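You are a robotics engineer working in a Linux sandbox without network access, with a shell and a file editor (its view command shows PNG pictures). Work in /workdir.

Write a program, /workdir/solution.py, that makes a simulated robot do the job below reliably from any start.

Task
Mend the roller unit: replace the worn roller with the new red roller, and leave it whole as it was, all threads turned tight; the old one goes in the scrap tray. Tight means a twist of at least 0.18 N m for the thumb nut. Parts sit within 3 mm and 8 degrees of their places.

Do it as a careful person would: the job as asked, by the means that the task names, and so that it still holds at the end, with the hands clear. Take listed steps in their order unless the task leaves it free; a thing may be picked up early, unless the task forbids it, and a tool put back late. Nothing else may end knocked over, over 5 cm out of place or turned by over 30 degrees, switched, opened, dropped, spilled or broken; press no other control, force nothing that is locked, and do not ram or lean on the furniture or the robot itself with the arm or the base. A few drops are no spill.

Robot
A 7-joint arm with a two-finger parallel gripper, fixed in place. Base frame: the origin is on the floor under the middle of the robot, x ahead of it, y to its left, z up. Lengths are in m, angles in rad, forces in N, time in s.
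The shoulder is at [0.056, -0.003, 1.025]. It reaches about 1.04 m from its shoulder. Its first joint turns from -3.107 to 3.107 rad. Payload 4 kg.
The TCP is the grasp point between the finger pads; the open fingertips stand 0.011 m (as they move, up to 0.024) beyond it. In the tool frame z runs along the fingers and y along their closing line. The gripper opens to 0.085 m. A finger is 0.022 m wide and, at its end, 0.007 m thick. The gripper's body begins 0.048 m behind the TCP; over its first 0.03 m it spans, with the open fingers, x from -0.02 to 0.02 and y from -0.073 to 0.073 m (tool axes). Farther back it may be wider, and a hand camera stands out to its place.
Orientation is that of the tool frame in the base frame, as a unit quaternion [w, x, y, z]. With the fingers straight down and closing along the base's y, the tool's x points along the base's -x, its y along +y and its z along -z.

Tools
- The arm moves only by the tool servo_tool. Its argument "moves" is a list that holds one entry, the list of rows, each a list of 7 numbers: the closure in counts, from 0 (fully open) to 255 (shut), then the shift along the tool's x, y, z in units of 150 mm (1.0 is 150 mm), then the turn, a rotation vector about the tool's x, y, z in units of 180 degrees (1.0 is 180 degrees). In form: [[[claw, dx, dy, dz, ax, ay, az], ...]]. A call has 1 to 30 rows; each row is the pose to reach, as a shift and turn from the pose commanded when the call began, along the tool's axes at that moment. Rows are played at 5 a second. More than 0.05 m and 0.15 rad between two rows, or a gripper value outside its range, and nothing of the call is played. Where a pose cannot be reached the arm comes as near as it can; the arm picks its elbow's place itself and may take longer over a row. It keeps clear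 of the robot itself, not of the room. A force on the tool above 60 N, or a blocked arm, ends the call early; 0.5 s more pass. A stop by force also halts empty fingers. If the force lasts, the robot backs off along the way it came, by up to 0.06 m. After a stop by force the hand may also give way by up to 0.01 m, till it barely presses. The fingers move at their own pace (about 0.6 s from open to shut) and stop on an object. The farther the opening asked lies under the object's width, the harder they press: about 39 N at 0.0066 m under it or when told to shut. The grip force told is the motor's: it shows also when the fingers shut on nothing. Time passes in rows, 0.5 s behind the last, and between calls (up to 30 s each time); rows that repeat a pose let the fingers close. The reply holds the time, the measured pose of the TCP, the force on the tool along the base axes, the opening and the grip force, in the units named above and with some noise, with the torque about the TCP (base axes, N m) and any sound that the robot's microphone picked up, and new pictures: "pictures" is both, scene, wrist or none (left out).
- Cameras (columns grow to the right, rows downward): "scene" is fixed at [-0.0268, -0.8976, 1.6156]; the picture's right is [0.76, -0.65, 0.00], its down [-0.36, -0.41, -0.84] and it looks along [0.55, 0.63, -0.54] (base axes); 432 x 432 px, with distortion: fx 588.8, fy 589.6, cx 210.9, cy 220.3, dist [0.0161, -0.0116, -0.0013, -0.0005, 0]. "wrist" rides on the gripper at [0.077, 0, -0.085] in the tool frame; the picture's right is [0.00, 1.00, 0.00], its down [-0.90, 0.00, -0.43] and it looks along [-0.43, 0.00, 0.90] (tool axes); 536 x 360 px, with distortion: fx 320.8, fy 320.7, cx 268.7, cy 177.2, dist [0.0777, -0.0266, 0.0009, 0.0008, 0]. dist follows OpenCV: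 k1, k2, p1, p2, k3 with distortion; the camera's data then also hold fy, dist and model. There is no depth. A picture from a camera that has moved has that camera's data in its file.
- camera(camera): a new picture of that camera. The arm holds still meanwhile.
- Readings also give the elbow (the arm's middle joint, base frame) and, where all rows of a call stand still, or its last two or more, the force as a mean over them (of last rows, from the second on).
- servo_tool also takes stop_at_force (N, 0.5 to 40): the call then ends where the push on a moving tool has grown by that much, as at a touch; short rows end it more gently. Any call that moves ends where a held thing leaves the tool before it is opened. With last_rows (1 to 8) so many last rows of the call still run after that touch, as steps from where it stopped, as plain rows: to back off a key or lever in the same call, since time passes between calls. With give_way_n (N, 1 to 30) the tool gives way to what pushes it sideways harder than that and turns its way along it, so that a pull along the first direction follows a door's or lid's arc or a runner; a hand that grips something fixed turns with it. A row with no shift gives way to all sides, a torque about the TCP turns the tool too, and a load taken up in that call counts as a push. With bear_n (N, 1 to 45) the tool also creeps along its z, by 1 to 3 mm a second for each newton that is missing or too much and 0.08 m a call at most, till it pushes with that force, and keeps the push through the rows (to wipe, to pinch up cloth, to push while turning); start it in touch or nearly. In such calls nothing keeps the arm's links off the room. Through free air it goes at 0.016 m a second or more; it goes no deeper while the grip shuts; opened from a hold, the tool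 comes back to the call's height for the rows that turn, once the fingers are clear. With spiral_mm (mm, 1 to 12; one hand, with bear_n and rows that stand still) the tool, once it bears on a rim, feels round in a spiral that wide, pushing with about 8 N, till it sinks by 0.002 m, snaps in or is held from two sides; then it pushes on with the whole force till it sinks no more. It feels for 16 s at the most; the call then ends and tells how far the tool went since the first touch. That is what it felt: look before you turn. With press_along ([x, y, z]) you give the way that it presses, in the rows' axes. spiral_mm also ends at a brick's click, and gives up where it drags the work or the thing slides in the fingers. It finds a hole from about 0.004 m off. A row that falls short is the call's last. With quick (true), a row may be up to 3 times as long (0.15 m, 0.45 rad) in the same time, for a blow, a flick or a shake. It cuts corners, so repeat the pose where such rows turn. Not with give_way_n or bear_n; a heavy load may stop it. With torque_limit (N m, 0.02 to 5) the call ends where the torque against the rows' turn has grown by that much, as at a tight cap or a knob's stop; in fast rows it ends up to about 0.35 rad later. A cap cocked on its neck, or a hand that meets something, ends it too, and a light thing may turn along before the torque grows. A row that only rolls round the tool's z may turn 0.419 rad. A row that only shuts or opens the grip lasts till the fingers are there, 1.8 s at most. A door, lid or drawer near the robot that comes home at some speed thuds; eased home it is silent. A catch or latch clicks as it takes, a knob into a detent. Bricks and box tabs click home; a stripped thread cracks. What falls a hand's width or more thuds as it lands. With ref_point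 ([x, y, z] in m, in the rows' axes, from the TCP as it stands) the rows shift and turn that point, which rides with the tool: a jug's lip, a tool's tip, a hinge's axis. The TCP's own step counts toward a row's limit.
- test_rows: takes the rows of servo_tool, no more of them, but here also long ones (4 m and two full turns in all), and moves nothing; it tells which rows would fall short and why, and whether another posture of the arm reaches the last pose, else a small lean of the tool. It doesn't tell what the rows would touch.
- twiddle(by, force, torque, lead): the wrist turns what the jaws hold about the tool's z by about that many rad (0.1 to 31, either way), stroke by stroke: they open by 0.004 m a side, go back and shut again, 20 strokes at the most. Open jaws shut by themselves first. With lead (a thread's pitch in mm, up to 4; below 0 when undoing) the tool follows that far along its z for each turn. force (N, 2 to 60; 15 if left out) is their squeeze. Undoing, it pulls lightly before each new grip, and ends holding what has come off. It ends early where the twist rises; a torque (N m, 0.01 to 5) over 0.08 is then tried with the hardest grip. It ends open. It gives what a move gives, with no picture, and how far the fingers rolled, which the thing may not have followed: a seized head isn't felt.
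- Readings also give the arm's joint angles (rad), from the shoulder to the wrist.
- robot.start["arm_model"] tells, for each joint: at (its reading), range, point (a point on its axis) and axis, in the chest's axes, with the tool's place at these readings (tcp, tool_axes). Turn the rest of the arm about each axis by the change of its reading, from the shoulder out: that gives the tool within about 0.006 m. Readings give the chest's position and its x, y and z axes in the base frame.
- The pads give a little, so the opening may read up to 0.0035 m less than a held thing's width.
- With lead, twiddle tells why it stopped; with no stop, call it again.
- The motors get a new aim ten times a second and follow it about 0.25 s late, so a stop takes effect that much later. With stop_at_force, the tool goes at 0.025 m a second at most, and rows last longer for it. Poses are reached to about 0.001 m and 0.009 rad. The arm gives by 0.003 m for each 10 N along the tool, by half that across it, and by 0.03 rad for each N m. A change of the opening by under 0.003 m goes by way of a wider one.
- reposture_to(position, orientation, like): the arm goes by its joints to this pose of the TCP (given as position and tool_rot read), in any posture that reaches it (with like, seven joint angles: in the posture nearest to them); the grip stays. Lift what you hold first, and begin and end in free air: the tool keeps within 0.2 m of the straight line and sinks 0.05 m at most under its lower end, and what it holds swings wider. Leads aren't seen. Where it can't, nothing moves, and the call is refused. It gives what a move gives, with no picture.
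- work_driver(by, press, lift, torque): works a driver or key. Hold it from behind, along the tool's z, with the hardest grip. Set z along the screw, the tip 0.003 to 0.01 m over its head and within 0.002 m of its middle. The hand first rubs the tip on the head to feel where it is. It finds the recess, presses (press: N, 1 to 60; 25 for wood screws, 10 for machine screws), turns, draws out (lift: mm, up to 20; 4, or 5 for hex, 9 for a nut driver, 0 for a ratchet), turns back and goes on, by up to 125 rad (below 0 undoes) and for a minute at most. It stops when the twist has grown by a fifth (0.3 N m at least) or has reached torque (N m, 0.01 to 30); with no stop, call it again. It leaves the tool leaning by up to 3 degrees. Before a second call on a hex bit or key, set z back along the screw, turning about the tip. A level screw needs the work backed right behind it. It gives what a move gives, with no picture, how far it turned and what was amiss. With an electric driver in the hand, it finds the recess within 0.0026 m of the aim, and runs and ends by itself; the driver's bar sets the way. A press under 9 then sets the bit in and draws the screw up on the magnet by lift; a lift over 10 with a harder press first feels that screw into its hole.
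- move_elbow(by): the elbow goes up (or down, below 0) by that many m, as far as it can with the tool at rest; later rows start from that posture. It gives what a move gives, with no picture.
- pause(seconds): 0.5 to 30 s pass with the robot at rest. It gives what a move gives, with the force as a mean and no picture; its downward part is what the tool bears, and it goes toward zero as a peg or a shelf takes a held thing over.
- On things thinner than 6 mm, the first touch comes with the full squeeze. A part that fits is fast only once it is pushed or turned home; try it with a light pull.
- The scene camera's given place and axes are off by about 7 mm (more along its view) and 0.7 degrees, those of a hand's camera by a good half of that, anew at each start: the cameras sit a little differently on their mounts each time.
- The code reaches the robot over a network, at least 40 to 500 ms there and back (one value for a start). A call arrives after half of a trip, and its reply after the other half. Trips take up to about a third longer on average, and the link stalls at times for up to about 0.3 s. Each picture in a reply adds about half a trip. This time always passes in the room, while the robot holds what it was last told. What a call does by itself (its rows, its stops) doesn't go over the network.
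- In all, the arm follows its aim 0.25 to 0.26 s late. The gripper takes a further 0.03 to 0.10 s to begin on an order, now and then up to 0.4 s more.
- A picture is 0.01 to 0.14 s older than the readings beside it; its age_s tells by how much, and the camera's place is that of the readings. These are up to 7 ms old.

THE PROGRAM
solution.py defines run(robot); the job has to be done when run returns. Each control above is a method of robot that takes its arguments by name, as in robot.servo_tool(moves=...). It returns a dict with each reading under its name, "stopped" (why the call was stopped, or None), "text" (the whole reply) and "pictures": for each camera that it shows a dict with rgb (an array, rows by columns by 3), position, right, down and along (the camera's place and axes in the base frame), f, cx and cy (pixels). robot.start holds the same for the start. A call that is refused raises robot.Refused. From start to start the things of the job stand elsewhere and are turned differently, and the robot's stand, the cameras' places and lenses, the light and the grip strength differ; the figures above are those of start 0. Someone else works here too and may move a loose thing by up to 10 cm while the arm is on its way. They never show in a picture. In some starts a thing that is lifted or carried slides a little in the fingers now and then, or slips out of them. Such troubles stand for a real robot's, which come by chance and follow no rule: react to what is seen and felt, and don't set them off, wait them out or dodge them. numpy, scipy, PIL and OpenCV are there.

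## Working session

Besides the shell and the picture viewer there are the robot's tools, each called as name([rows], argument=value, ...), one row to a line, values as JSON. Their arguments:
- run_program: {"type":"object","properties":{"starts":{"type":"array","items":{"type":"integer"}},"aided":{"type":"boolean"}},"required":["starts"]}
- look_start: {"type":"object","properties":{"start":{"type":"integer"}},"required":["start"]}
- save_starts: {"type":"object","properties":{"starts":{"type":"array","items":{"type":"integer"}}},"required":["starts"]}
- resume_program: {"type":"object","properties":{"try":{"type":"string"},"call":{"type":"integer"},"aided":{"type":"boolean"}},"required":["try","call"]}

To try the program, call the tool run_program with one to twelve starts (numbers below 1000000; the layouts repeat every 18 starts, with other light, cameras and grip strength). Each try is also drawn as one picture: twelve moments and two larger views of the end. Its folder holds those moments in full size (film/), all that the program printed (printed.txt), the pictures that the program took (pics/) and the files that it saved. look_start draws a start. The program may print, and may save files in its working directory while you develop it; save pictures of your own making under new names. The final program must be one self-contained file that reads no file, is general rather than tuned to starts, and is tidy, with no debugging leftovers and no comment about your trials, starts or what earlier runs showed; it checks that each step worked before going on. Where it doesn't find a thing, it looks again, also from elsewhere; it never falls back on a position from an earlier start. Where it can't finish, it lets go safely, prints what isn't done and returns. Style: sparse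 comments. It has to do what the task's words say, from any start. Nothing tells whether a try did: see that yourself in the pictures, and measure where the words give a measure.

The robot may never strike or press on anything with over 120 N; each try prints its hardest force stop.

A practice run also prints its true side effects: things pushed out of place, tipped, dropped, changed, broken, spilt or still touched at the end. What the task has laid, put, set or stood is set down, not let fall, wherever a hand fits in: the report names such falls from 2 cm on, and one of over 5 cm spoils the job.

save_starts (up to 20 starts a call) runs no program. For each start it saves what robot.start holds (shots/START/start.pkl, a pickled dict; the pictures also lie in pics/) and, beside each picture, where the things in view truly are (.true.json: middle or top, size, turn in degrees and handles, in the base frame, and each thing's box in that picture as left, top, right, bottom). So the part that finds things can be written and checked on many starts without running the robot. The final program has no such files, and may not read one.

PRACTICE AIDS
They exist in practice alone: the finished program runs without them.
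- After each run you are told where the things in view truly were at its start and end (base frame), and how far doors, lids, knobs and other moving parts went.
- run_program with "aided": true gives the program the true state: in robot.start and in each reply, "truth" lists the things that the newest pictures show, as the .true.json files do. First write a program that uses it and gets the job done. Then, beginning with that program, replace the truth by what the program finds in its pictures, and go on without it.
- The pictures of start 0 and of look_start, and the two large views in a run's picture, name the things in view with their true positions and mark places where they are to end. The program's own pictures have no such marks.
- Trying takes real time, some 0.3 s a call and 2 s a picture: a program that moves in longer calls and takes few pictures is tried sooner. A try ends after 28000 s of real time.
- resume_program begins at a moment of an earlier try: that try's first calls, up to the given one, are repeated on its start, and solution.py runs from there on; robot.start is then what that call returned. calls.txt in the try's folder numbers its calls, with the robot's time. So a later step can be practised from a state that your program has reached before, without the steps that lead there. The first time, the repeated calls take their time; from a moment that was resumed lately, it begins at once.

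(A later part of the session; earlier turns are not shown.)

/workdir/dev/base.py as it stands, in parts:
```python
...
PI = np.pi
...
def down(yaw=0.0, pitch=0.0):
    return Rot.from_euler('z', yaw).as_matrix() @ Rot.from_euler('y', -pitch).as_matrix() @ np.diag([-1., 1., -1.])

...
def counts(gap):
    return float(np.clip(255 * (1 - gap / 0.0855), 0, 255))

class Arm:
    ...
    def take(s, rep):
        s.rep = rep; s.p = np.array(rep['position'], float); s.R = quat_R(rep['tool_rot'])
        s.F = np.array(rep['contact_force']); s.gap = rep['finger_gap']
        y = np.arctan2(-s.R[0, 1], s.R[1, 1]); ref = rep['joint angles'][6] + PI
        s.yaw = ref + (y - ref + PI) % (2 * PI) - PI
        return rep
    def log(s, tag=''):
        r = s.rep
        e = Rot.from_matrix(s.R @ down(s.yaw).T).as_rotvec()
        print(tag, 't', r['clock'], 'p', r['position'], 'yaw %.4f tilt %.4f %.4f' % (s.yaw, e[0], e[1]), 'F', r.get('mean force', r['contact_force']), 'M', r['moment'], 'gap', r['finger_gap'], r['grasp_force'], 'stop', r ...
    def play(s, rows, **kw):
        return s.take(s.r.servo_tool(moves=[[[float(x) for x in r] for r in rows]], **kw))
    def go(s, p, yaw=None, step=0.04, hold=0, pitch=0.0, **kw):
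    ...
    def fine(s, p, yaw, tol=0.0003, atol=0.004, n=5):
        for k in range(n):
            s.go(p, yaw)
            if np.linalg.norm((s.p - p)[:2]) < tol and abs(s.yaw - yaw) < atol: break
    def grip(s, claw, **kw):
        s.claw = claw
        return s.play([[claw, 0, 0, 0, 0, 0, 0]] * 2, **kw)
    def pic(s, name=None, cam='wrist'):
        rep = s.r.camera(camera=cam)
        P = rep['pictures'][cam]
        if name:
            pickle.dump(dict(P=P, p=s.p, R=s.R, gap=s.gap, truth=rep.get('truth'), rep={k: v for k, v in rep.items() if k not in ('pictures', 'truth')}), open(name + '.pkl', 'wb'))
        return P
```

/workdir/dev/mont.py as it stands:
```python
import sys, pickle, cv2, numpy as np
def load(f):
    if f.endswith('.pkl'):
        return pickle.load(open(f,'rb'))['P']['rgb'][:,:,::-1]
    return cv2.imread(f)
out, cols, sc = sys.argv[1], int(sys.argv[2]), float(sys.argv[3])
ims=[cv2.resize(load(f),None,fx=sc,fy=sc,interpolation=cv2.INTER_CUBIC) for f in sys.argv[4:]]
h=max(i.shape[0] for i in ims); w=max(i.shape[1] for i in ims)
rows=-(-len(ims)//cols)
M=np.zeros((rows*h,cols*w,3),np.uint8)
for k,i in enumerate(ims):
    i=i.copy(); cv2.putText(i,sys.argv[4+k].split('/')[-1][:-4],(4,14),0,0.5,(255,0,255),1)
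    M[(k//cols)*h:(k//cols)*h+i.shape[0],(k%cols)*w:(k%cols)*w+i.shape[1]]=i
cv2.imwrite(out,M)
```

resume_program(try="003_start8", call=43, aided=true)

```text
start 8: the program ran to its end; ended at 651 s after 192 calls; force stops 0; side effects: none; picture: runs/004_start8/film.png
truly, at the start (base frame, m): red roller middle [0.388, -0.241, 0.765], turned 24.0 degrees; knurled roller middle [0.56, -0.05, 0.791], turned -90.0 degrees; guide roller middle [0.56, -0.094, 0.791], turned -90.0 degrees; top plate middle [0.56, -0.05, 0.834], turned -90.0 degrees; finger guard middle [0.56, -0.05, 0.855], turned -90.0 degrees; thumb nut middle [0.56, 0.038, 0.857], turned -90.0 degrees; thumb nut middle [0.56, -0.138, 0.857], turned -90.0 degrees; worn roller middle [0.56, -0.006, 0.791], turned -90.0 degrees; unit scrap top [0.472, 0.202, 0.744], turned -66.0 degrees; scrap tray middle [0.472, 0.202, 0.759], turned -66.0 degrees; roller unit leaflet middle [0.767, -0.056, 0.873], turned -104.0 degrees
truly, at the end (base frame, m): red roller middle [0.388, -0.241, 0.765], turned 24.0 degrees; knurled roller middle [0.56, -0.05, 0.791], turned -90.0 degrees; guide roller middle [0.56, -0.094, 0.791], turned -90.0 degrees; thrust collar middle [0.56, -0.006, 0.82], turned -90.0 degrees; thrust collar middle [0.56, -0.05, 0.82], turned -90.0 degrees; thrust collar middle [0.56, -0.094, 0.82], turned -90.0 degrees; top plate middle [0.32, -0.02, 0.748], turned -90.0 degrees; finger guard middle [0.4, -0.02, 0.75], turned -90.0 degrees; spacer sleeve middle [0.461, -0.021, 0.747], turned -90.0 degrees; spacer sleeve middle [0.46, -0.081, 0.747], turned -90.0 degrees; thumb nut middle [0.46, 0.04, 0.748], turned 90.0 degrees; thumb nut middle [0.506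, -0.139, 0.748], turned -163.0 degrees; worn roller middle [0.56, -0.006, 0.791], turned -90.0 degrees; unit scrap top [0.472, 0.202, 0.744], turned -66.0 degrees; roller unit leaflet middle [0.767, -0.056, 0.873], turned -104.0 degrees; scrap tray middle [0.472, 0.202, 0.759], turned -66.0 degrees
 [0.7, 0.3, -0.4] M [0.0, -0.02, 0.0] gap 0.0161 33.8 stop None
put guard t 540.0 p [0.4002, -0.0202, 0.7718] yaw 1.5722 tilt 0.0028 0.0000 F [0.5, 0.6, 0.0] M [0.03, -0.01, 0.03] gap 0.0161 33.8 stop stopped in row 10: the force on the tool changed by as much as was asked; the commanded pose now lies on the row's line, as far along as the tool got
at sleeveA t 554.5 p [0.5596, 0.0376, 0.8575] yaw 1.5736 tilt -0.0042 -0.0014 F [0.0, -0.1, 0.2] M [-0.03, -0.04, 0.03] gap 0.0299 0.0 stop None
gripped t 555.8 p [0.5596, 0.0377, 0.8576] yaw 1.5736 tilt -0.0042 -0.0014 F [-0.1, 0.02, -0.06] M [0.0, -0.01, 0.02] gap 0.0152 33.4 stop None
lifted t 558.3 p [0.5601, 0.0383, 0.8987] yaw 1.5736 tilt 0.0014 0.0042 F [0.1, 0.0, 0.1] M [0.0, 0.0, -0.04] gap 0.0152 33.5 stop None
put sleeveA t 567.8 p [0.4605, -0.0214, 0.7664] yaw 1.5764 tilt 0.0057 -0.0028 F [0.4, 1.4, 1.2] M [-0.01, 0.0, 0.02] gap 0.0152 34.0 stop stopped in row 12: the force on the tool changed by as much as was asked; the commanded pose now lies on the row's line, as far along as the tool got
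at sleeveB t 579.0 p [0.56, -0.1381, 0.8581] yaw 1.5694 tilt 0.0014 -0.0042 F [0.3, -0.4, -0.1] M [0.01, 0.01, 0.03] gap 0.03 0.0 stop None
gripped t 580.3 p [0.5595, -0.1372, 0.8581] yaw 1.5779 tilt 0.0014 -0.0042 F [0.18, 0.26, 0.03] M [0.0, -0.01, -0.02] gap 0.0153 33.7 stop None
lifted t 582.8 p [0.5602, -0.1381, 0.899] yaw 1.5680 tilt 0.0014 0.0071 F [-0.6, 0.2, -0.4] M [-0.03, -0.01, 0.02] gap 0.0153 34.3 stop None
put sleeveB t 593.8 p [0.4597, -0.0801, 0.7672] yaw 1.5680 tilt -0.0042 0.0014 F [0.1, 0.9, 0.9] M [-0.02, 0.0, 0.01] gap 0.0153 33.5 stop stopped in row 11: the force on the tool changed by as much as was asked; the commanded pose now lies on the row's line, as far along as the tool got
at plate t 609.2 p [0.5605, -0.0495, 0.8481] yaw 1.5680 tilt -0.0028 0.0000 F [-1.0, 0.4, -0.2] M [0.0, -0.01, 0.03] gap 0.0714 0.0 stop None
gripped t 610.5 p [0.5605, -0.0495, 0.848] yaw 1.5765 tilt -0.0014 0.0014 F [0.07, 0.09, 0.09] M [-0.13, 0.03, 0.02] gap 0.0562 33.7 stop None
lifted t 613.2 p [0.5594, -0.0499, 0.8887] yaw 1.5680 tilt 0.0014 -0.0014 F [-0.1, -0.8, -1.3] M [0.01, 0.02, -0.01] gap 0.0562 33.5 stop None
put plate t 621.6 p [0.3196, -0.0197, 0.7681] yaw 1.5736 tilt -0.0028 -0.0000 F [-0.5, -0.1, -1.1] M [-0.02, -0.02, -0.01] gap 0.0562 32.7 stop stopped in row 4: the force on the tool changed by as much as was asked; the commanded pose now lies on the row's line, as far along as the tool got
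```

```bash
cd /workdir; R=runs/004_start8; head -c 6500 $R/printed.txt | cut -c1-200; python3 dev/mont.py /tmp/b.png 3 1.1 $R/{held1_nutA,put_nutA,parked_nutA,put_nutB,parked_nutB,above_guard,held1_guard,parked_guard,above_sleeveA,at_sleeveA,held1_sleeveA,parked_sleeveA}.pkl; python3 - <<'EOF'
import pickle,glob,os
seen=set()
for f in sorted(glob.glob('/workdir/runs/004_start8/*.pkl'),key=lambda f:pickle.load(open(f,'rb'))['rep']['clock']):
    d=pickle.load(open(f,'rb'))
    print(os.path.basename(f),d['rep']['clock'],[t['centre'] for t in d['truth'] if t['name']=='thumb nut'])
    for t in d['truth']:
        if t['name'] not in seen: seen.add(t['name']); print('   ',t)
EOF
```

```text
put nutA t 268.4 p [0.46, 0.0398, 0.7695] yaw 1.5680 tilt -0.0071 0.0014 F [0.3, 0.0, 0.5] M [0.02, 0.0, 0.02] gap 0.0264 33.8 stop stopped in row 9: the force on the tool changed by as much as was as
conv t 273.9 p [0.4597, -0.0497, 0.9303] yaw 1.5779 tilt -0.0014 -0.0014 F [0.7, 1.1, 0.9] M [-0.02, 0.0, 0.01] gap 0.0415 0.0 stop None
conv t 274.7 p [0.4607, -0.0503, 0.9296] yaw 1.5694 tilt -0.0014 -0.0014 F [-0.2, -0.5, -1.0] M [0.0, 0.0, 0.02] gap 0.0415 0.0 stop None
conv t 275.5 p [0.4593, -0.0494, 0.9298] yaw 1.5694 tilt -0.0014 -0.0014 F [0.0, -0.4, -0.6] M [-0.01, -0.02, 0.0] gap 0.0415 0.1 stop None
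conv t 276.3 p [0.4608, -0.0504, 0.9304] yaw 1.5694 tilt 0.0028 0.0028 F [-0.1, 0.6, 0.1] M [0.0, 0.01, 0.0] gap 0.0415 0.0 stop None
conv t 277.7 p [0.4598, -0.0497, 0.9295] yaw 1.5694 tilt 0.0028 0.0028 F [0.09, -0.11, -0.03] M [-0.01, 0.0, -0.01] gap 0.0415 0.0 stop None
conv t 279.1 p [0.4599, -0.05, 0.9303] yaw 1.5779 tilt -0.0014 -0.0014 F [0.0, -0.21, 0.28] M [0.0, -0.03, 0.03] gap 0.0415 0.0 stop None
conv t 280.5 p [0.4599, -0.05, 0.9303] yaw 1.5680 tilt -0.0014 -0.0014 F [-0.07, -0.21, -0.04] M [0.02, 0.04, 0.0] gap 0.0415 0.0 stop None
conv t 281.8 p [0.4599, -0.0502, 0.9292] yaw 1.5680 tilt -0.0014 -0.0014 F [-0.19, -0.02, 0.07] M [0.07, -0.02, -0.01] gap 0.0415 0.1 stop None
still t 282.6 p [0.46, -0.0502, 0.9293] yaw 1.5680 tilt -0.0014 -0.0014 F [0.0, -0.02, 0.25] M [0.0, 0.02, 0.0] gap 0.0415 0.0 stop None
still t 283.4 p [0.46, -0.0502, 0.9293] yaw 1.5680 tilt -0.0014 -0.0014 F [-0.06, -0.28, -0.06] M [-0.01, -0.01, 0.0] gap 0.0415 0.1 stop None
still t 284.2 p [0.46, -0.0502, 0.9293] yaw 1.5680 tilt -0.0014 -0.0014 F [-0.08, -0.07, -0.23] M [-0.02, 0.0, 0.02] gap 0.0415 0.1 stop None
still t 285.0 p [0.46, -0.0502, 0.9293] yaw 1.5680 tilt -0.0014 -0.0014 F [0.11, 0.18, 0.27] M [0.01, -0.01, -0.02] gap 0.0415 0.0 stop None
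still t 285.8 p [0.46, -0.0502, 0.9293] yaw 1.5680 tilt -0.0014 -0.0014 F [-0.02, 0.15, -0.18] M [0.0, -0.02, 0.0] gap 0.0415 0.0 stop None
still t 286.5 p [0.46, -0.0502, 0.9293] yaw 1.5680 tilt -0.0014 -0.0014 F [0.17, -0.12, -0.02] M [0.01, 0.04, 0.04] gap 0.0415 0.1 stop None
creep t 287.3 p [0.46, -0.0502, 0.9293] yaw 1.5680 tilt -0.0014 -0.0014 F [0.1, -0.3, -0.7] M [-0.01, -0.01, 0.02] gap 0.0415 0.1 stop None
creep t 288.1 p [0.46, -0.0502, 0.9293] yaw 1.5680 tilt -0.0014 -0.0014 F [0.2, 0.1, -0.5] M [0.01, -0.01, 0.0] gap 0.0415 0.0 stop None
creep t 288.9 p [0.4591, -0.0507, 0.929] yaw 1.5680 tilt -0.0014 -0.0014 F [0.0, 0.4, 0.2] M [-0.01, 0.0, 0.02] gap 0.0415 0.0 stop None
creep t 289.8 p [0.4596, -0.0512, 0.93] yaw 1.5680 tilt -0.0014 -0.0014 F [-0.3, 0.0, -0.7] M [-0.02, -0.02, 0.0] gap 0.0415 0.0 stop None
creep t 290.6 p [0.4595, -0.0511, 0.9299] yaw 1.5680 tilt -0.0014 -0.0014 F [0.6, 0.7, 0.5] M [-0.01, 0.02, 0.0] gap 0.0415 0.1 stop None
creep t 291.4 p [0.4603, -0.0517, 0.9299] yaw 1.5680 tilt -0.0014 -0.0014 F [0.8, 0.3, 0.5] M [-0.03, 0.0, -0.03] gap 0.0415 0.1 stop None
creep t 292.2 p [0.4602, -0.0516, 0.9298] yaw 1.5680 tilt -0.0014 -0.0014 F [0.0, -0.4, 0.0] M [0.03, 0.02, 0.01] gap 0.0415 0.0 stop None
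creep t 292.9 p [0.4602, -0.0516, 0.9298] yaw 1.5680 tilt -0.0014 -0.0014 F [0.4, -0.7, 0.6] M [0.01, -0.01, 0.02] gap 0.0415 0.0 stop None
twiddle t 361.2 p [0.5607, -0.1375, 0.8792] yaw 6.2732 tilt -0.0120 -0.0039 F [0.1, -0.19, -0.18] M [0.01, 0.0, 0.0] gap 0.0409 0.0 stop None
-14.137 5
twiddle t 430.3 p [0.5596, -0.1378, 0.8815] yaw 6.2752 tilt -0.0060 -0.0040 F [0.01, -0.03, -0.12] M [0.01, 0.0, 0.02] gap 0.0409 0.0 stop None
-12.566 5
twiddle t 497.1 p [0.5589, -0.1375, 0.8899] yaw 6.2772 tilt 0.0080 -0.0060 F [-0.1, 0.9, 0.1] M [0.0, 0.0, -0.01] gap 0.0266 33.2 stop it has come off its thread and is still held
-12.566 5
put nutB t 513.7 p [0.46, -0.1394, 0.7638] yaw 1.5680 tilt -0.0042 -0.0014 F [0.0, -0.2, -0.2] M [0.02, 0.02, -0.01] gap 0.0001 21.7 stop None
at guard t 528.2 p [0.5598, -0.0504, 0.8768] yaw 1.5722 tilt 0.0014 -0.0014 F [-1.1, 0.5, 0.2] M [0.03, 0.03, 0.01] gap 0.0363 0.0 stop None
gripped t 529.5 p [0.5599, -0.0501, 0.8767] yaw 1.5722 tilt 0.0014 -0.0014 F [0.05, -0.07, -0.01] M [0.02, 0.01, -0.03] gap 0.0161 33.4 stop None
lifted t 531.8 p [0.5605, -0.0504, 0.9159] yaw 1.5722 tilt 0.0014 -0.0014 F [0.7, 0.3, -0.4] M [0.0, -0.02, 0.0] gap 0.0161 33.8 stop None
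put guard t 540.0 p [0.4002, -0.0202, 0.7718] yaw 1.5722 tilt 0.0028 0.0000 F [0.5, 0.6, 0.0] M [0.03, -0.01, 0.03] gap 0.0161 33.8 stop stopped in row 10: the force on the tool changed by as much as 
at sleeveA t 554.5 p [0.5596, 0.0376, 0.8575] yaw 1.5736 tilt -0.0042 -0.0014 F [0.0, -0.1, 0.2] M [-0.03, -0.04, 0.03] gap 0.0299 0.0 stop None
gripped t 555.8 p [0.5596, 0.0377, 0.8576] yaw 1.5736 tilt -0.0042 -0.0014 F [-0.1, 0.02, -0.06] M [0.0, -0.01, 0.02] gap 0.0152 33.4 stop None
lifted t 558.3 p [0.5601, 0.0383, 0.8987] yaw 1.5736 tilt 0.0014 0.0042 F [0.1, 0.0, 0.1] M [0.0, 0.0, -0.04] gap 0.0152 33.5 stop None
put sleeveA t 567.8 p [0.4605, -0.0214, 0.7664] yaw 1.5764 tilt 0.0057 -0.0028 F [0.4, 1.4, 1.2] M [-0.01, 0.0, 0.02] gap 0.0152 34.0 stop stopped in row 12: the force on the tool changed by as much a
at sleeveB t 579.0 p [0.56, -0.1381, 0.8581] yaw 1.5694 tilt 0.0014 -0.0042 F [0.3, -0.4, -0.1] M [0.01, 0.01, 0.03] gap 0.03 0.0 stop None
gripped t 580.3 p [0.5595, -0.1372, 0.8581] yaw 1.5779 tilt 0.0014 -0.0042 F [0.18, 0.26, 0.03] M [0.0, -0.01, -0.02] gap 0.0153 33.7 stop None
lifted t 582.8 p [0.5602, -0.1381, 0.899] yaw 1.5680 tilt 0.0014 0.0071 F [-0.6, 0.2, -0.4] M [-0.03, -0.01, 0.02] gap 0.0153 34.3 stop None
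put sleeveB t 593.8 p [0.4597, -0.0801, 0.7672] yaw 1.5680 tilt -0.0042 0.0014 F [0.1, 0.9, 0.9] M [-0.02, 0.0, 0.01] gap 0.0153 33.5 stop stopped in row 11: the force on the tool changed by as much a
at plate t 609.2 p [0.5605, -0.0495, 0.8481] yaw 1.5680 tilt -0.0028 0.0000 F [-1.0, 0.4, -0.2] M [0.0, -0.01, 0.03] gap 0.0714 0.0 stop None
gripped t 610.5 p [0.5605, -0.0495, 0.848] yaw 1.5765 tilt -0.0014 0.0014 F [0.07, 0.09, 0.09] M [-0.13, 0.03, 0.02] gap 0.0562 33.7 stop None
lifted t 613.2 p [0.5594, -0.0499, 0.8887] yaw 1.5680 tilt 0.0014 -0.0014 F [-0.1, -0.8, Traceback (most recent call last):
  File "<stdin>", line 3, in <module>
  File "<stdin>", line 3, in <lambda>
KeyError: 'clock'
```

View /tmp/b.png

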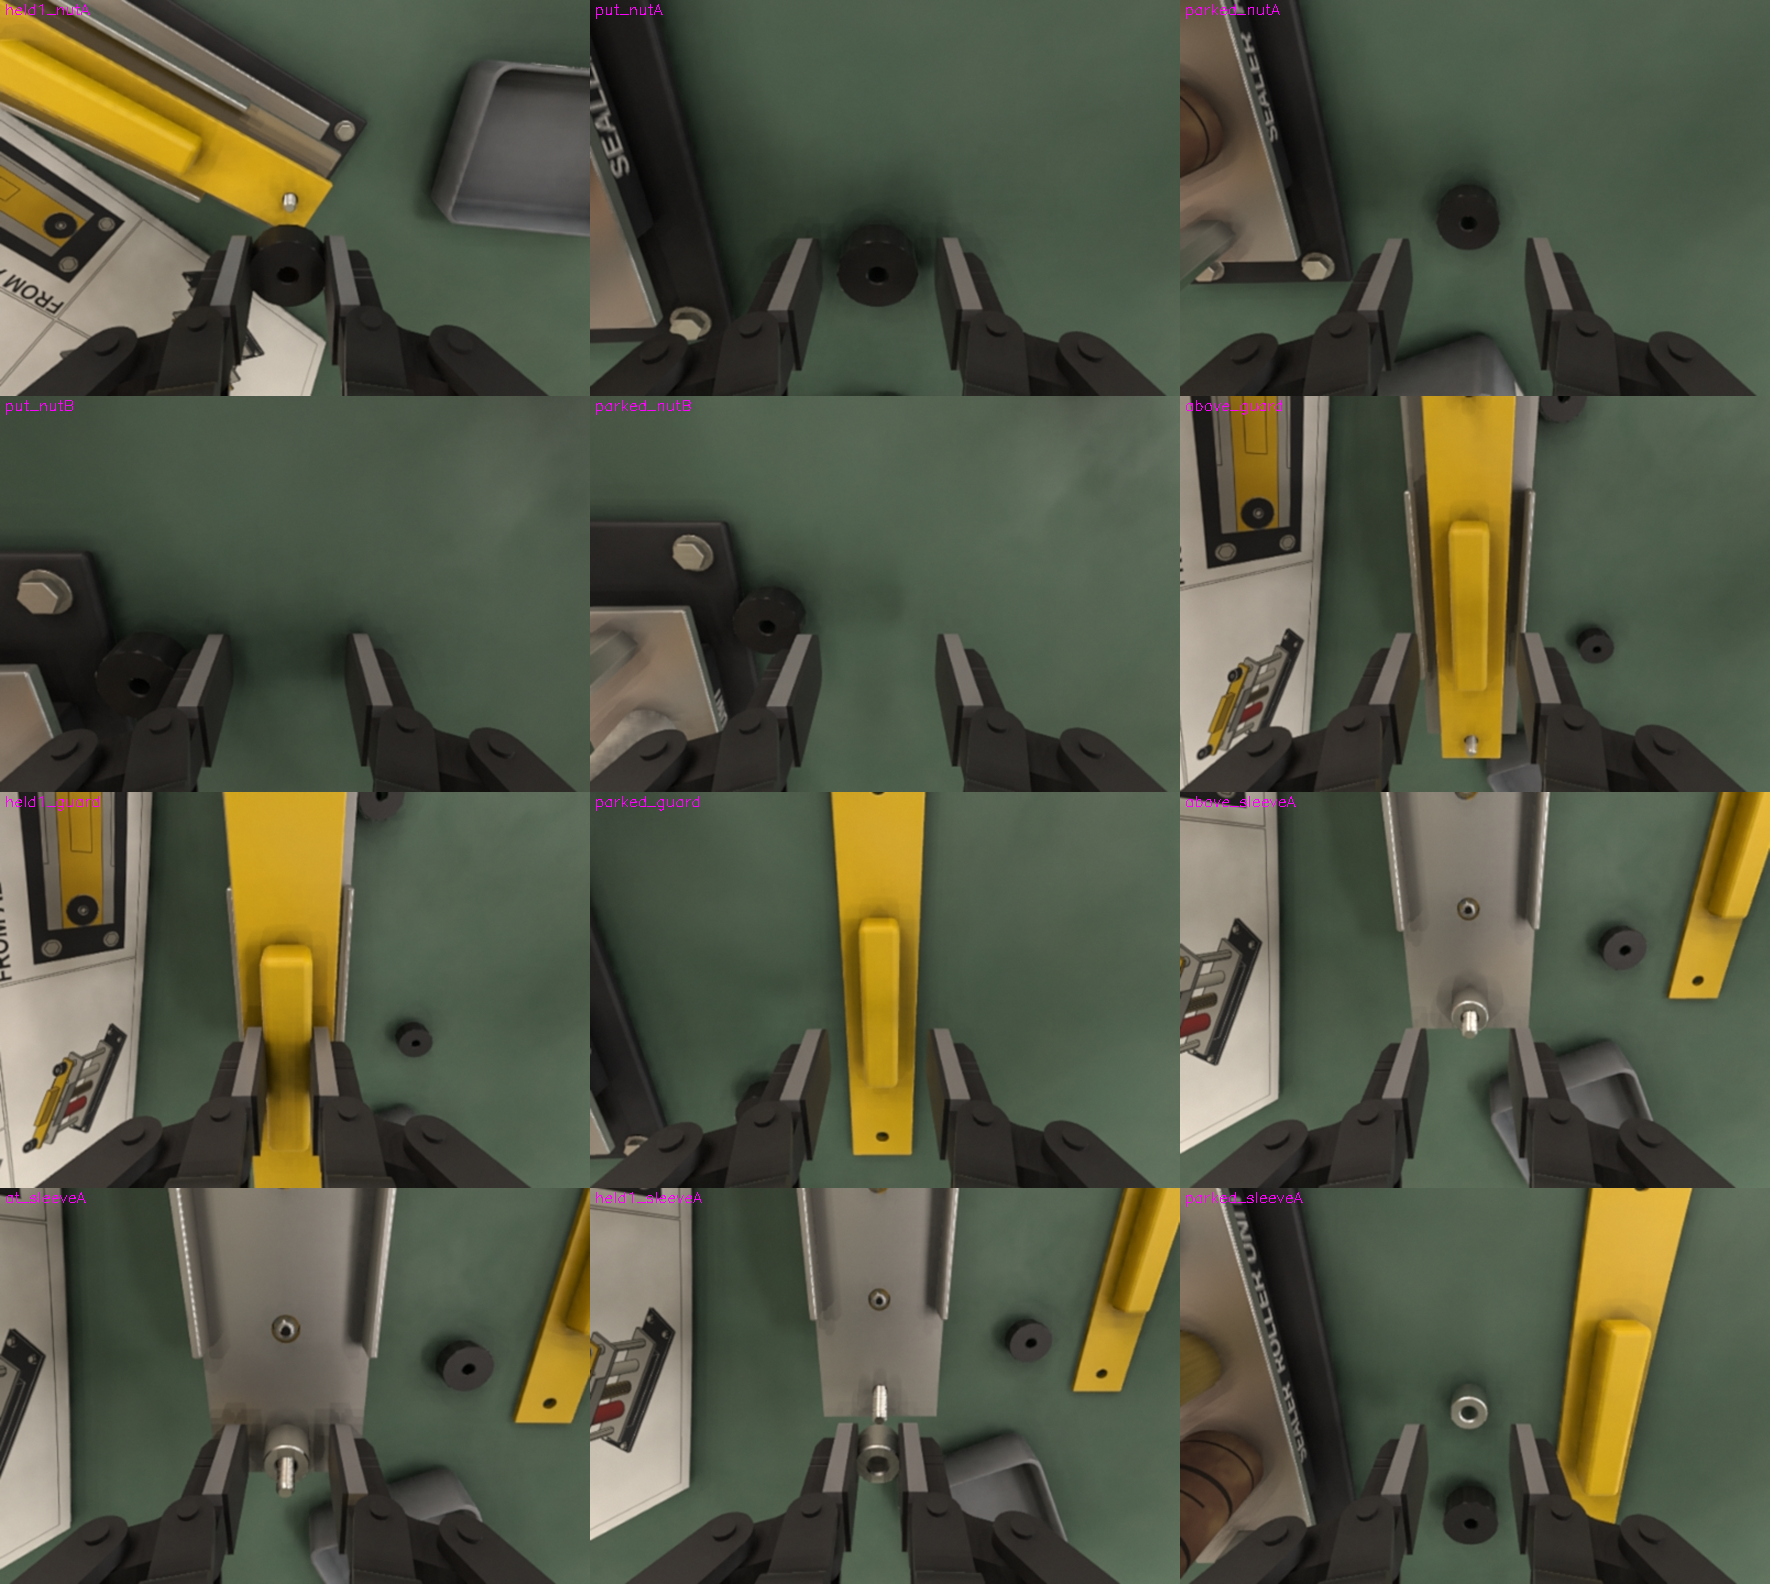

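```bash
cd /workdir; R=runs/004_start8; python3 dev/mont.py /tmp/b.png 2 1.7 $R/{above_plate,held1_plate,parked_plate,above_ring,topview,sideview}.pkl; python3 - <<'EOF'
import pickle,glob,os
seen=set()
for f in sorted(glob.glob('/workdir/runs/004_start8/*.pkl')):
    d=pickle.load(open(f,'rb'))
    for t in d['truth']:
        if t['name'] not in seen: seen.add(t['name']); print('   ',t)
print(d['rep'])
EOF
sed -n 75,95p $R/calls.txt; ls -la --time-style=full-iso runs/003_start8 runs/002_start8 | head -30
```

```text
    {'name': 'red roller', 'centre': [0.388, -0.241, 0.765], 'size': [0.032, 0.031, 0.05], 'yaw': 24.0, 'tilt': 0, 'foot_top_z': [0.74, 0.79]}
    {'name': 'knurled roller', 'centre': [0.56, -0.05, 0.791], 'size': [0.024, 0.023, 0.05], 'yaw': -90.0, 'tilt': 0, 'foot_top_z': [0.766, 0.816]}
    {'name': 'guide roller', 'centre': [0.56, -0.094, 0.791], 'size': [0.022, 0.021, 0.05], 'yaw': -90.0, 'tilt': 0, 'foot_top_z': [0.766, 0.816]}
    {'name': 'top plate', 'centre': [0.56, -0.05, 0.834], 'size': [0.204, 0.056, 0.017], 'yaw': -90.0, 'tilt': 0, 'foot_top_z': [0.826, 0.843]}
    {'name': 'finger guard', 'centre': [0.56, -0.05, 0.855], 'size': [0.204, 0.034, 0.02], 'yaw': -90.0, 'tilt': 0, 'foot_top_z': [0.845, 0.865]}
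    {'name': 'thumb nut', 'centre': [0.46, 0.04, 0.748], 'size': [0.028, 0.027, 0.017], 'yaw': 90.0, 'tilt': 0, 'foot_top_z': [0.74, 0.757]}
    {'name': 'worn roller', 'centre': [0.56, -0.006, 0.791], 'size': [0.032, 0.031, 0.05], 'yaw': -90.0, 'tilt': 0, 'foot_top_z': [0.766, 0.816]}
    {'name': 'unit scrap', 'top': [0.472, 0.202, 0.744], 'size': [0.134, 0.104], 'yaw': -66.0}
    {'name': 'roller unit leaflet', 'centre': [0.767, -0.056, 0.873], 'size': [0.42, 0.193, 0.265], 'yaw': -104.0, 'tilt': 0, 'foot_top_z': [0.74, 1.005]}
    {'name': 'scrap tray', 'centre': [0.472, 0.202, 0.759], 'size': [0.14, 0.11, 0.038], 'yaw': -66.0, 'tilt': 0, 'foot_top_z': [0.74, 0.778]}
    {'name': 'spacer sleeve', 'centre': [0.461, -0.021, 0.747], 'size': [0.016, 0.015, 0.014], 'yaw': -90.0, 'tilt': 0, 'foot_top_z': [0.74, 0.754]}
    {'name': 'thrust collar', 'centre': [0.56, -0.006, 0.82], 'size': [0.018, 0.017, 0.009], 'yaw': -90.0, 'tilt': 0, 'foot_top_z': [0.816, 0.825]}
{'stopped': None, 'text': 'taken', 'taken': ''}
75 287.3 s servo_tool
76 288.1 s servo_tool
77 288.9 s servo_tool
78 289.8 s servo_tool
79 290.6 s servo_tool
80 291.4 s servo_tool
81 292.2 s servo_tool
82 292.9 s servo_tool
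83 293.9 s servo_tool
84 295.3 s servo_tool
85 296.3 s servo_tool
86 297.1 s servo_tool
87 297.9 s servo_tool
88 298.6 s servo_tool
89 361.2 s twiddle
90 430.3 s twiddle
91 497.1 s twiddle
92 498.1 s servo_tool
93 502.9 s servo_tool
94 504.0 s servo_tool
95 507.2 s servo_tool
runs/002_start8:
total 5996
drwxr-xr-x 4 agent agent   4096 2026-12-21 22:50:38.315267371 +0000 .
drwxr-xr-x 5 agent agent   4096 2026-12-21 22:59:24.323262258 +0000 ..
-rw-r--r-- 1 agent agent    364 1970-01-01 00:00:00.000000000 +0000 calls.txt
drwxr-xr-x 2 agent agent   4096 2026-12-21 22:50:38.299267372 +0000 film
-rw-r--r-- 1 agent agent 872506 1970-01-01 00:00:00.000000000 +0000 film.png
-rw-r--r-- 1 agent agent 581077 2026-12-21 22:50:10.890555300 +0000 leaf0.pkl
-rw-r--r-- 1 agent agent 580953 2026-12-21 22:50:13.512034605 +0000 leaf1.pkl
-rw-r--r-- 1 agent agent 580953 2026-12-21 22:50:15.801592108 +0000 leaf2.pkl
drwxr-xr-x 2 agent agent   4096 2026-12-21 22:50:31.242609493 +0000 pics
-rw-r--r-- 1 agent agent   3851 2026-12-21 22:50:31.260983249 +0000 printed.txt
-rw-r--r-- 1 agent agent 581331 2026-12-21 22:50:27.265733737 +0000 side0.pkl
-rw-r--r-- 1 agent agent 581331 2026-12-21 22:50:29.472157376 +0000 side1.pkl
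-rw-r--r-- 1 agent agent 581331 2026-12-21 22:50:31.260983249 +0000 side2.pkl
-rw-r--r-- 1 agent agent   3218 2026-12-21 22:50:05.298656094 +0000 solution.py
-rw-r--r-- 1 agent agent 581077 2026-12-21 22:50:19.176544125 +0000 top0.pkl
-rw-r--r-- 1 agent agent 581077 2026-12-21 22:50:21.501938759 +0000 top1.pkl
-rw-r--r-- 1 agent agent 581077 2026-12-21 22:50:23.636253086 +0000 top2.pkl

runs/003_start8:
total 6792
drwxr-xr-x 4 agent agent    4096 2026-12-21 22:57:46.447263209 +0000 .
drwxr-xr-x 5 agent agent    4096 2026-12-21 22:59:24.323262258 +0000 ..
-rw-r--r-- 1 agent agent  581077 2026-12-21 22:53:14.864673044 +0000 at.pkl
-rw-r--r-- 1 agent agent     849 1970-01-01 00:00:00.000000000 +0000 calls.txt
drwxr-xr-x 2 agent agent    4096 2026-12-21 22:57:46.407263210 +0000 film
-rw-r--r-- 1 agent agent 1102007 1970-01-01 00:00:00.000000000 +0000 film.png
-rw-r--r-- 1 agent agent  581077 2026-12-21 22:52:45.743266133 +0000 gap0.pkl
-rw-r--r-- 1 agent agent  581077 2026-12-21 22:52:57.214942317 +0000 gap160.pkl
```

View /tmp/b.png

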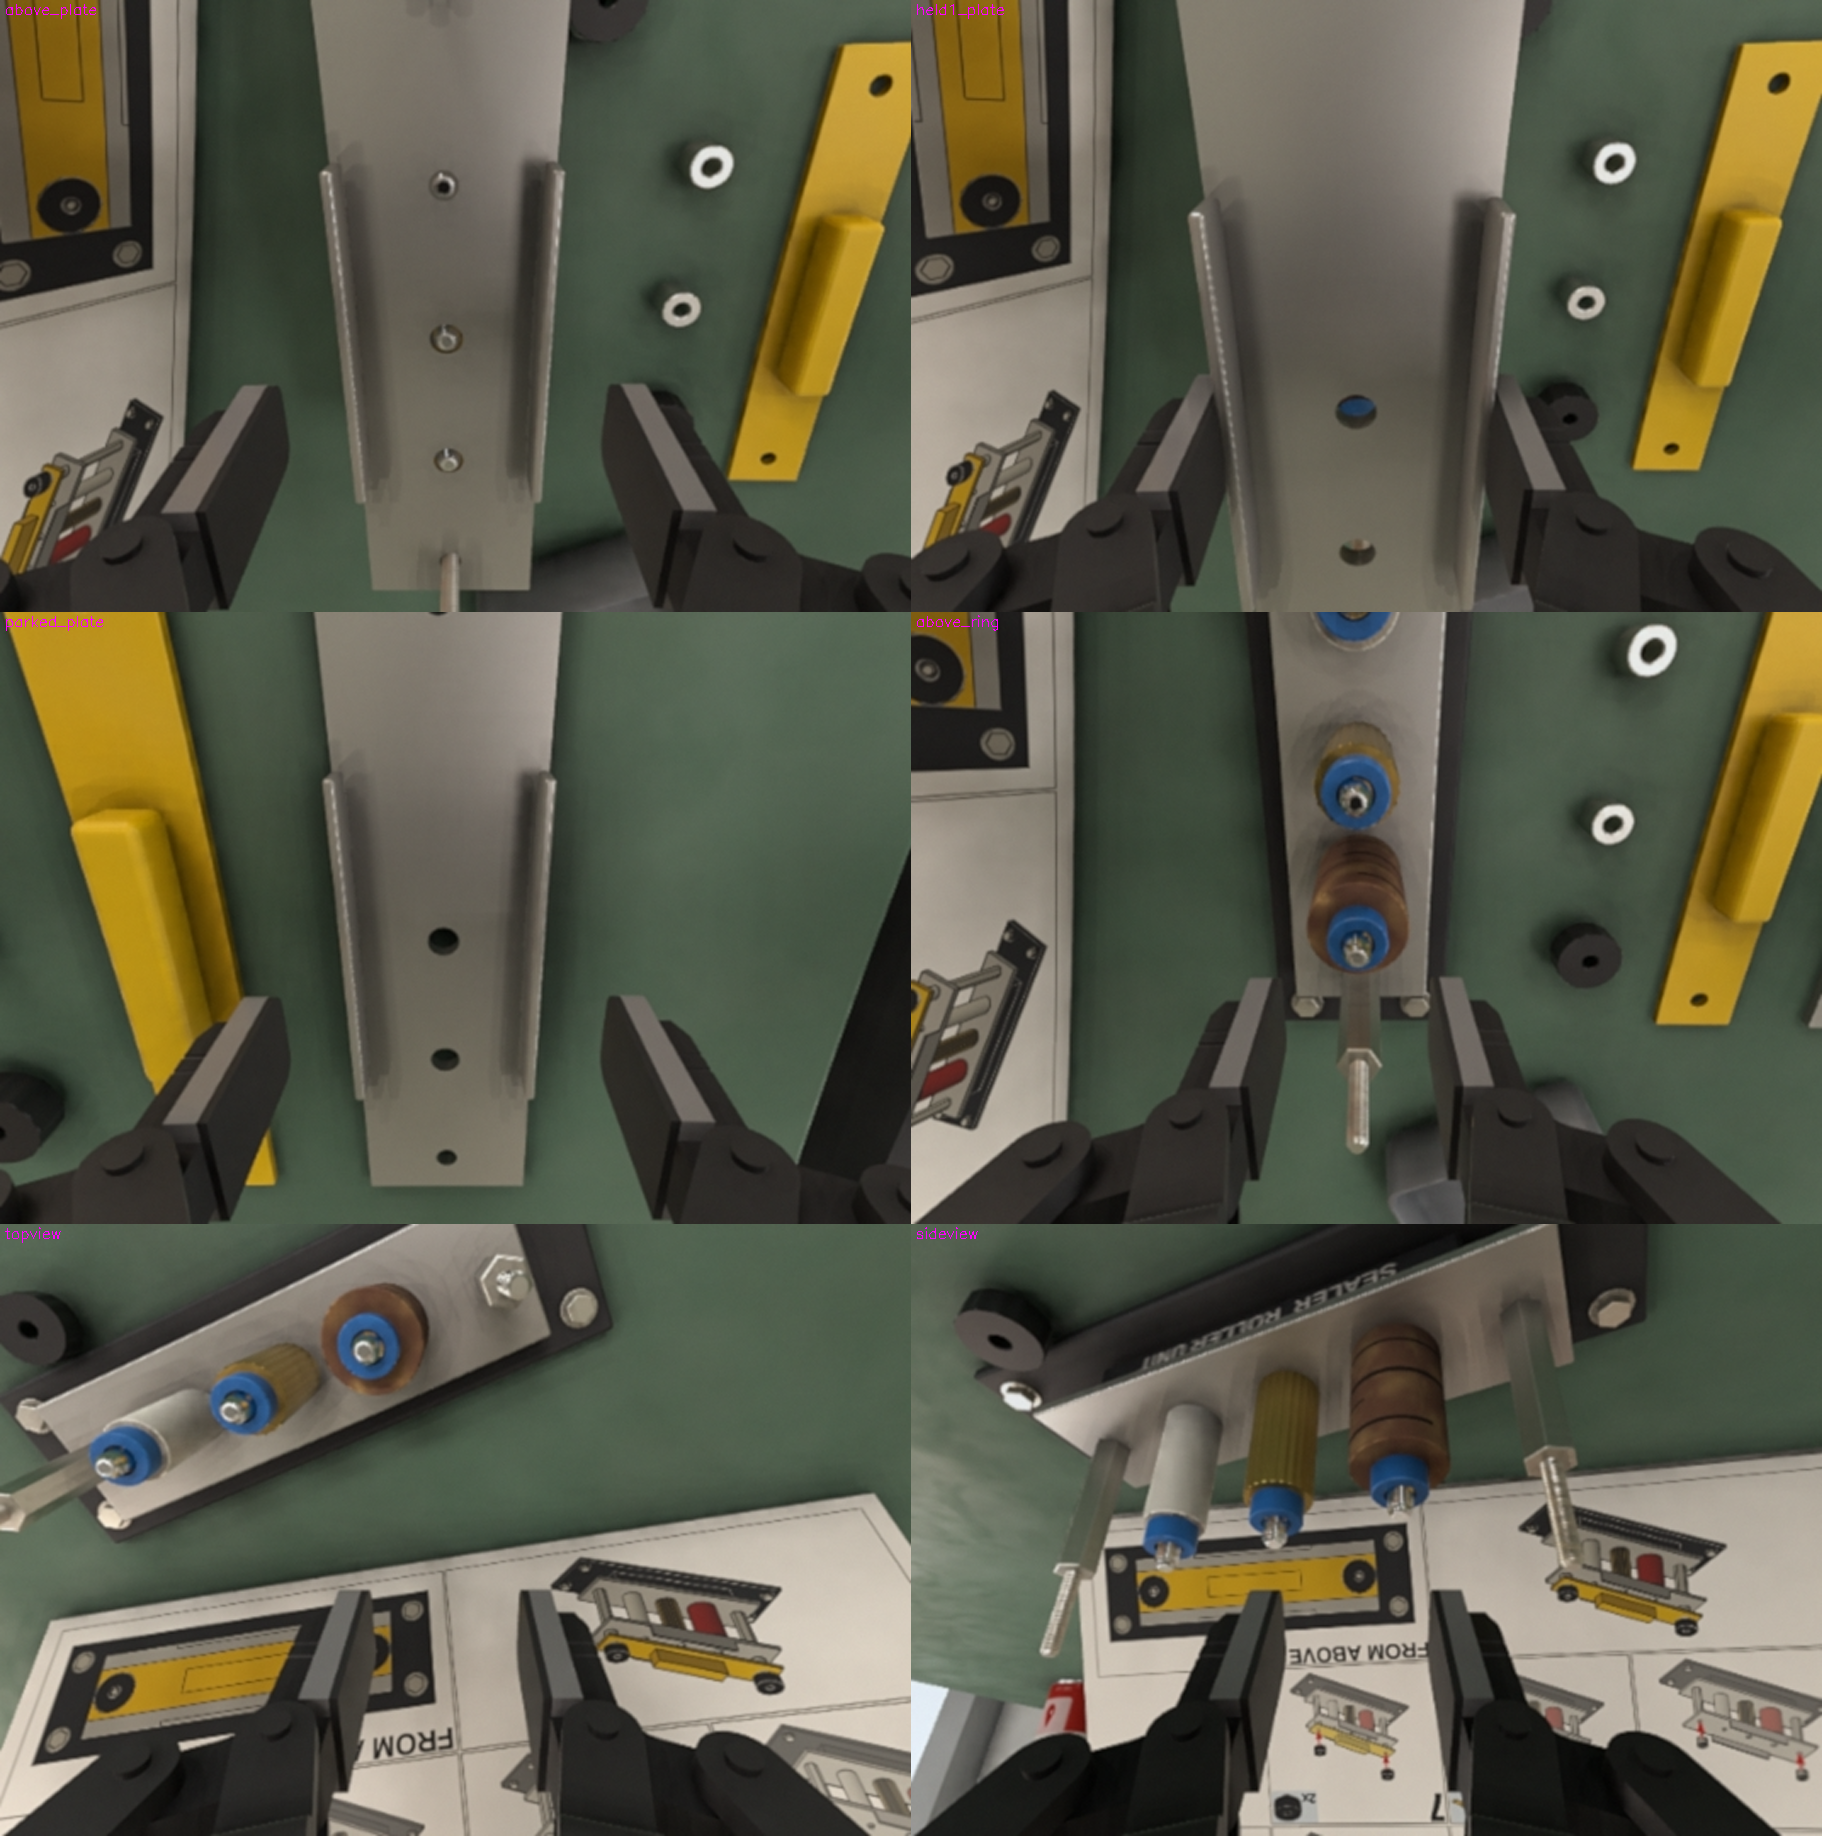

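```bash
cd /workdir/dev && python3 - <<'EOF'
import pickle
for k in range(3):
    d=pickle.load(open(f'../runs/003_start8/tw{k}.pkl','rb'))
    print([(t['centre'],t['foot_top_z'],t['yaw']) for t in d['truth'] if t['name']=='thumb nut'])
EOF
cat > e4.py <<'EOF'
import time
def run(robot):
    t0 = time.time(); print('wall', t0)
    a = Arm(robot)
    T = {t['name']: t for t in robot.start['truth']}
    c = np.array(T['top plate']['centre']); c[2] = 0.74
    R = down(np.pi)
    q = Rot.from_matrix(R).as_quat(); q = [q[3], q[0], q[1], q[2]]
    a.take(robot.reposture_to(position=[0.55, -0.05, 1.1], orientation=[float(x) for x in q], like=[0, 0.3, 0, 1.4, 0, 1.4, 0])); a.log('rep'); print(a.rep['joint angles'])
    a.pic('over0'); a.pic('scene0', 'scene')
    a.go(c + [-0.02, 0, 0.19], PI, hold=1); a.pic('cal0'); print(a.rep['joint angles'])
    a.go(c + [0, -0.02, 0.2], 1.5 * PI, hold=1); a.pic('cal1'); print(a.rep['joint angles'])
    a.go(c + [0, -0.088, 0.165], 1.5 * PI, hold=1); a.pic('cal2')
    a.go(c + [0, 0.02, 0.2], 0.5 * PI, hold=1); a.pic('cal3'); print(a.rep['joint angles'])
    a.go(c + [0, 0.088, 0.165], 0.5 * PI, hold=1); a.pic('cal4')
    a.log('cal'); print('wall', time.time() - t0)
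    if abs(c[0] - 0.71) > 0.01 or abs(c[1] + 0.15) > 0.01: return
    n = c + [0, 0.088, 0.137]
    a.grip(counts(0.04))
    y0 = a.yaw - 2.5 - a.rep['joint angles'][6]
    a.go(n + [0, 0, 0.02], y0); a.fine(n, y0); print(a.rep['joint angles'])
    def roll(by, claw, step=0.41, pre=0, **kw):
        k = int(np.ceil(abs(by) / step))
        a.claw = claw
        a.play([[claw, 0, 0, 0, 0, 0, 0]] * pre + [[claw, 0, 0, 0, 0, 0, -by * (i + 1) / k / PI] for i in range(k)], **kw)
    for s in range(10):
        if s == 0:
            a.grip(255); a.log('grip')
            for i in range(6):
                roll(0.03, 255); a.log('  break')
        roll(4.9, 255, pre=1); a.log('undo'); print(a.rep['joint angles'])
        a.go(a.p + [0, 0, 0.003]); a.take(robot.pause(seconds=0.5)); a.log('pull')
        if a.rep['mean force'][2] > -2: break
        a.go(a.p - [0, 0, 0.0012])
        roll(y0 - a.yaw, counts(0.038), pre=1); a.log('back'); print(a.rep['joint angles'])
        n[2] += 0.001
        a.go(n, y0)
        P = robot.camera(camera='wrist'); print([(t['centre'], t['yaw']) for t in P['truth'] if t['name'] == 'thumb nut'])
    a.pic('off')
    print('wall', time.time() - t0)
EOF
cat base.py e4.py > ../solution.py
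```

```text
[([0.56, 0.038, 0.86], [0.851, 0.868], 29.0), ([0.56, -0.138, 0.857], [0.849, 0.866], -90.0)]
[([0.56, 0.038, 0.862], [0.853, 0.87], 29.0), ([0.56, -0.138, 0.857], [0.849, 0.866], -90.0)]
[([0.559, 0.038, 0.869], [0.86, 0.878], 30.0), ([0.56, -0.138, 0.857], [0.849, 0.866], -90.0)]
```

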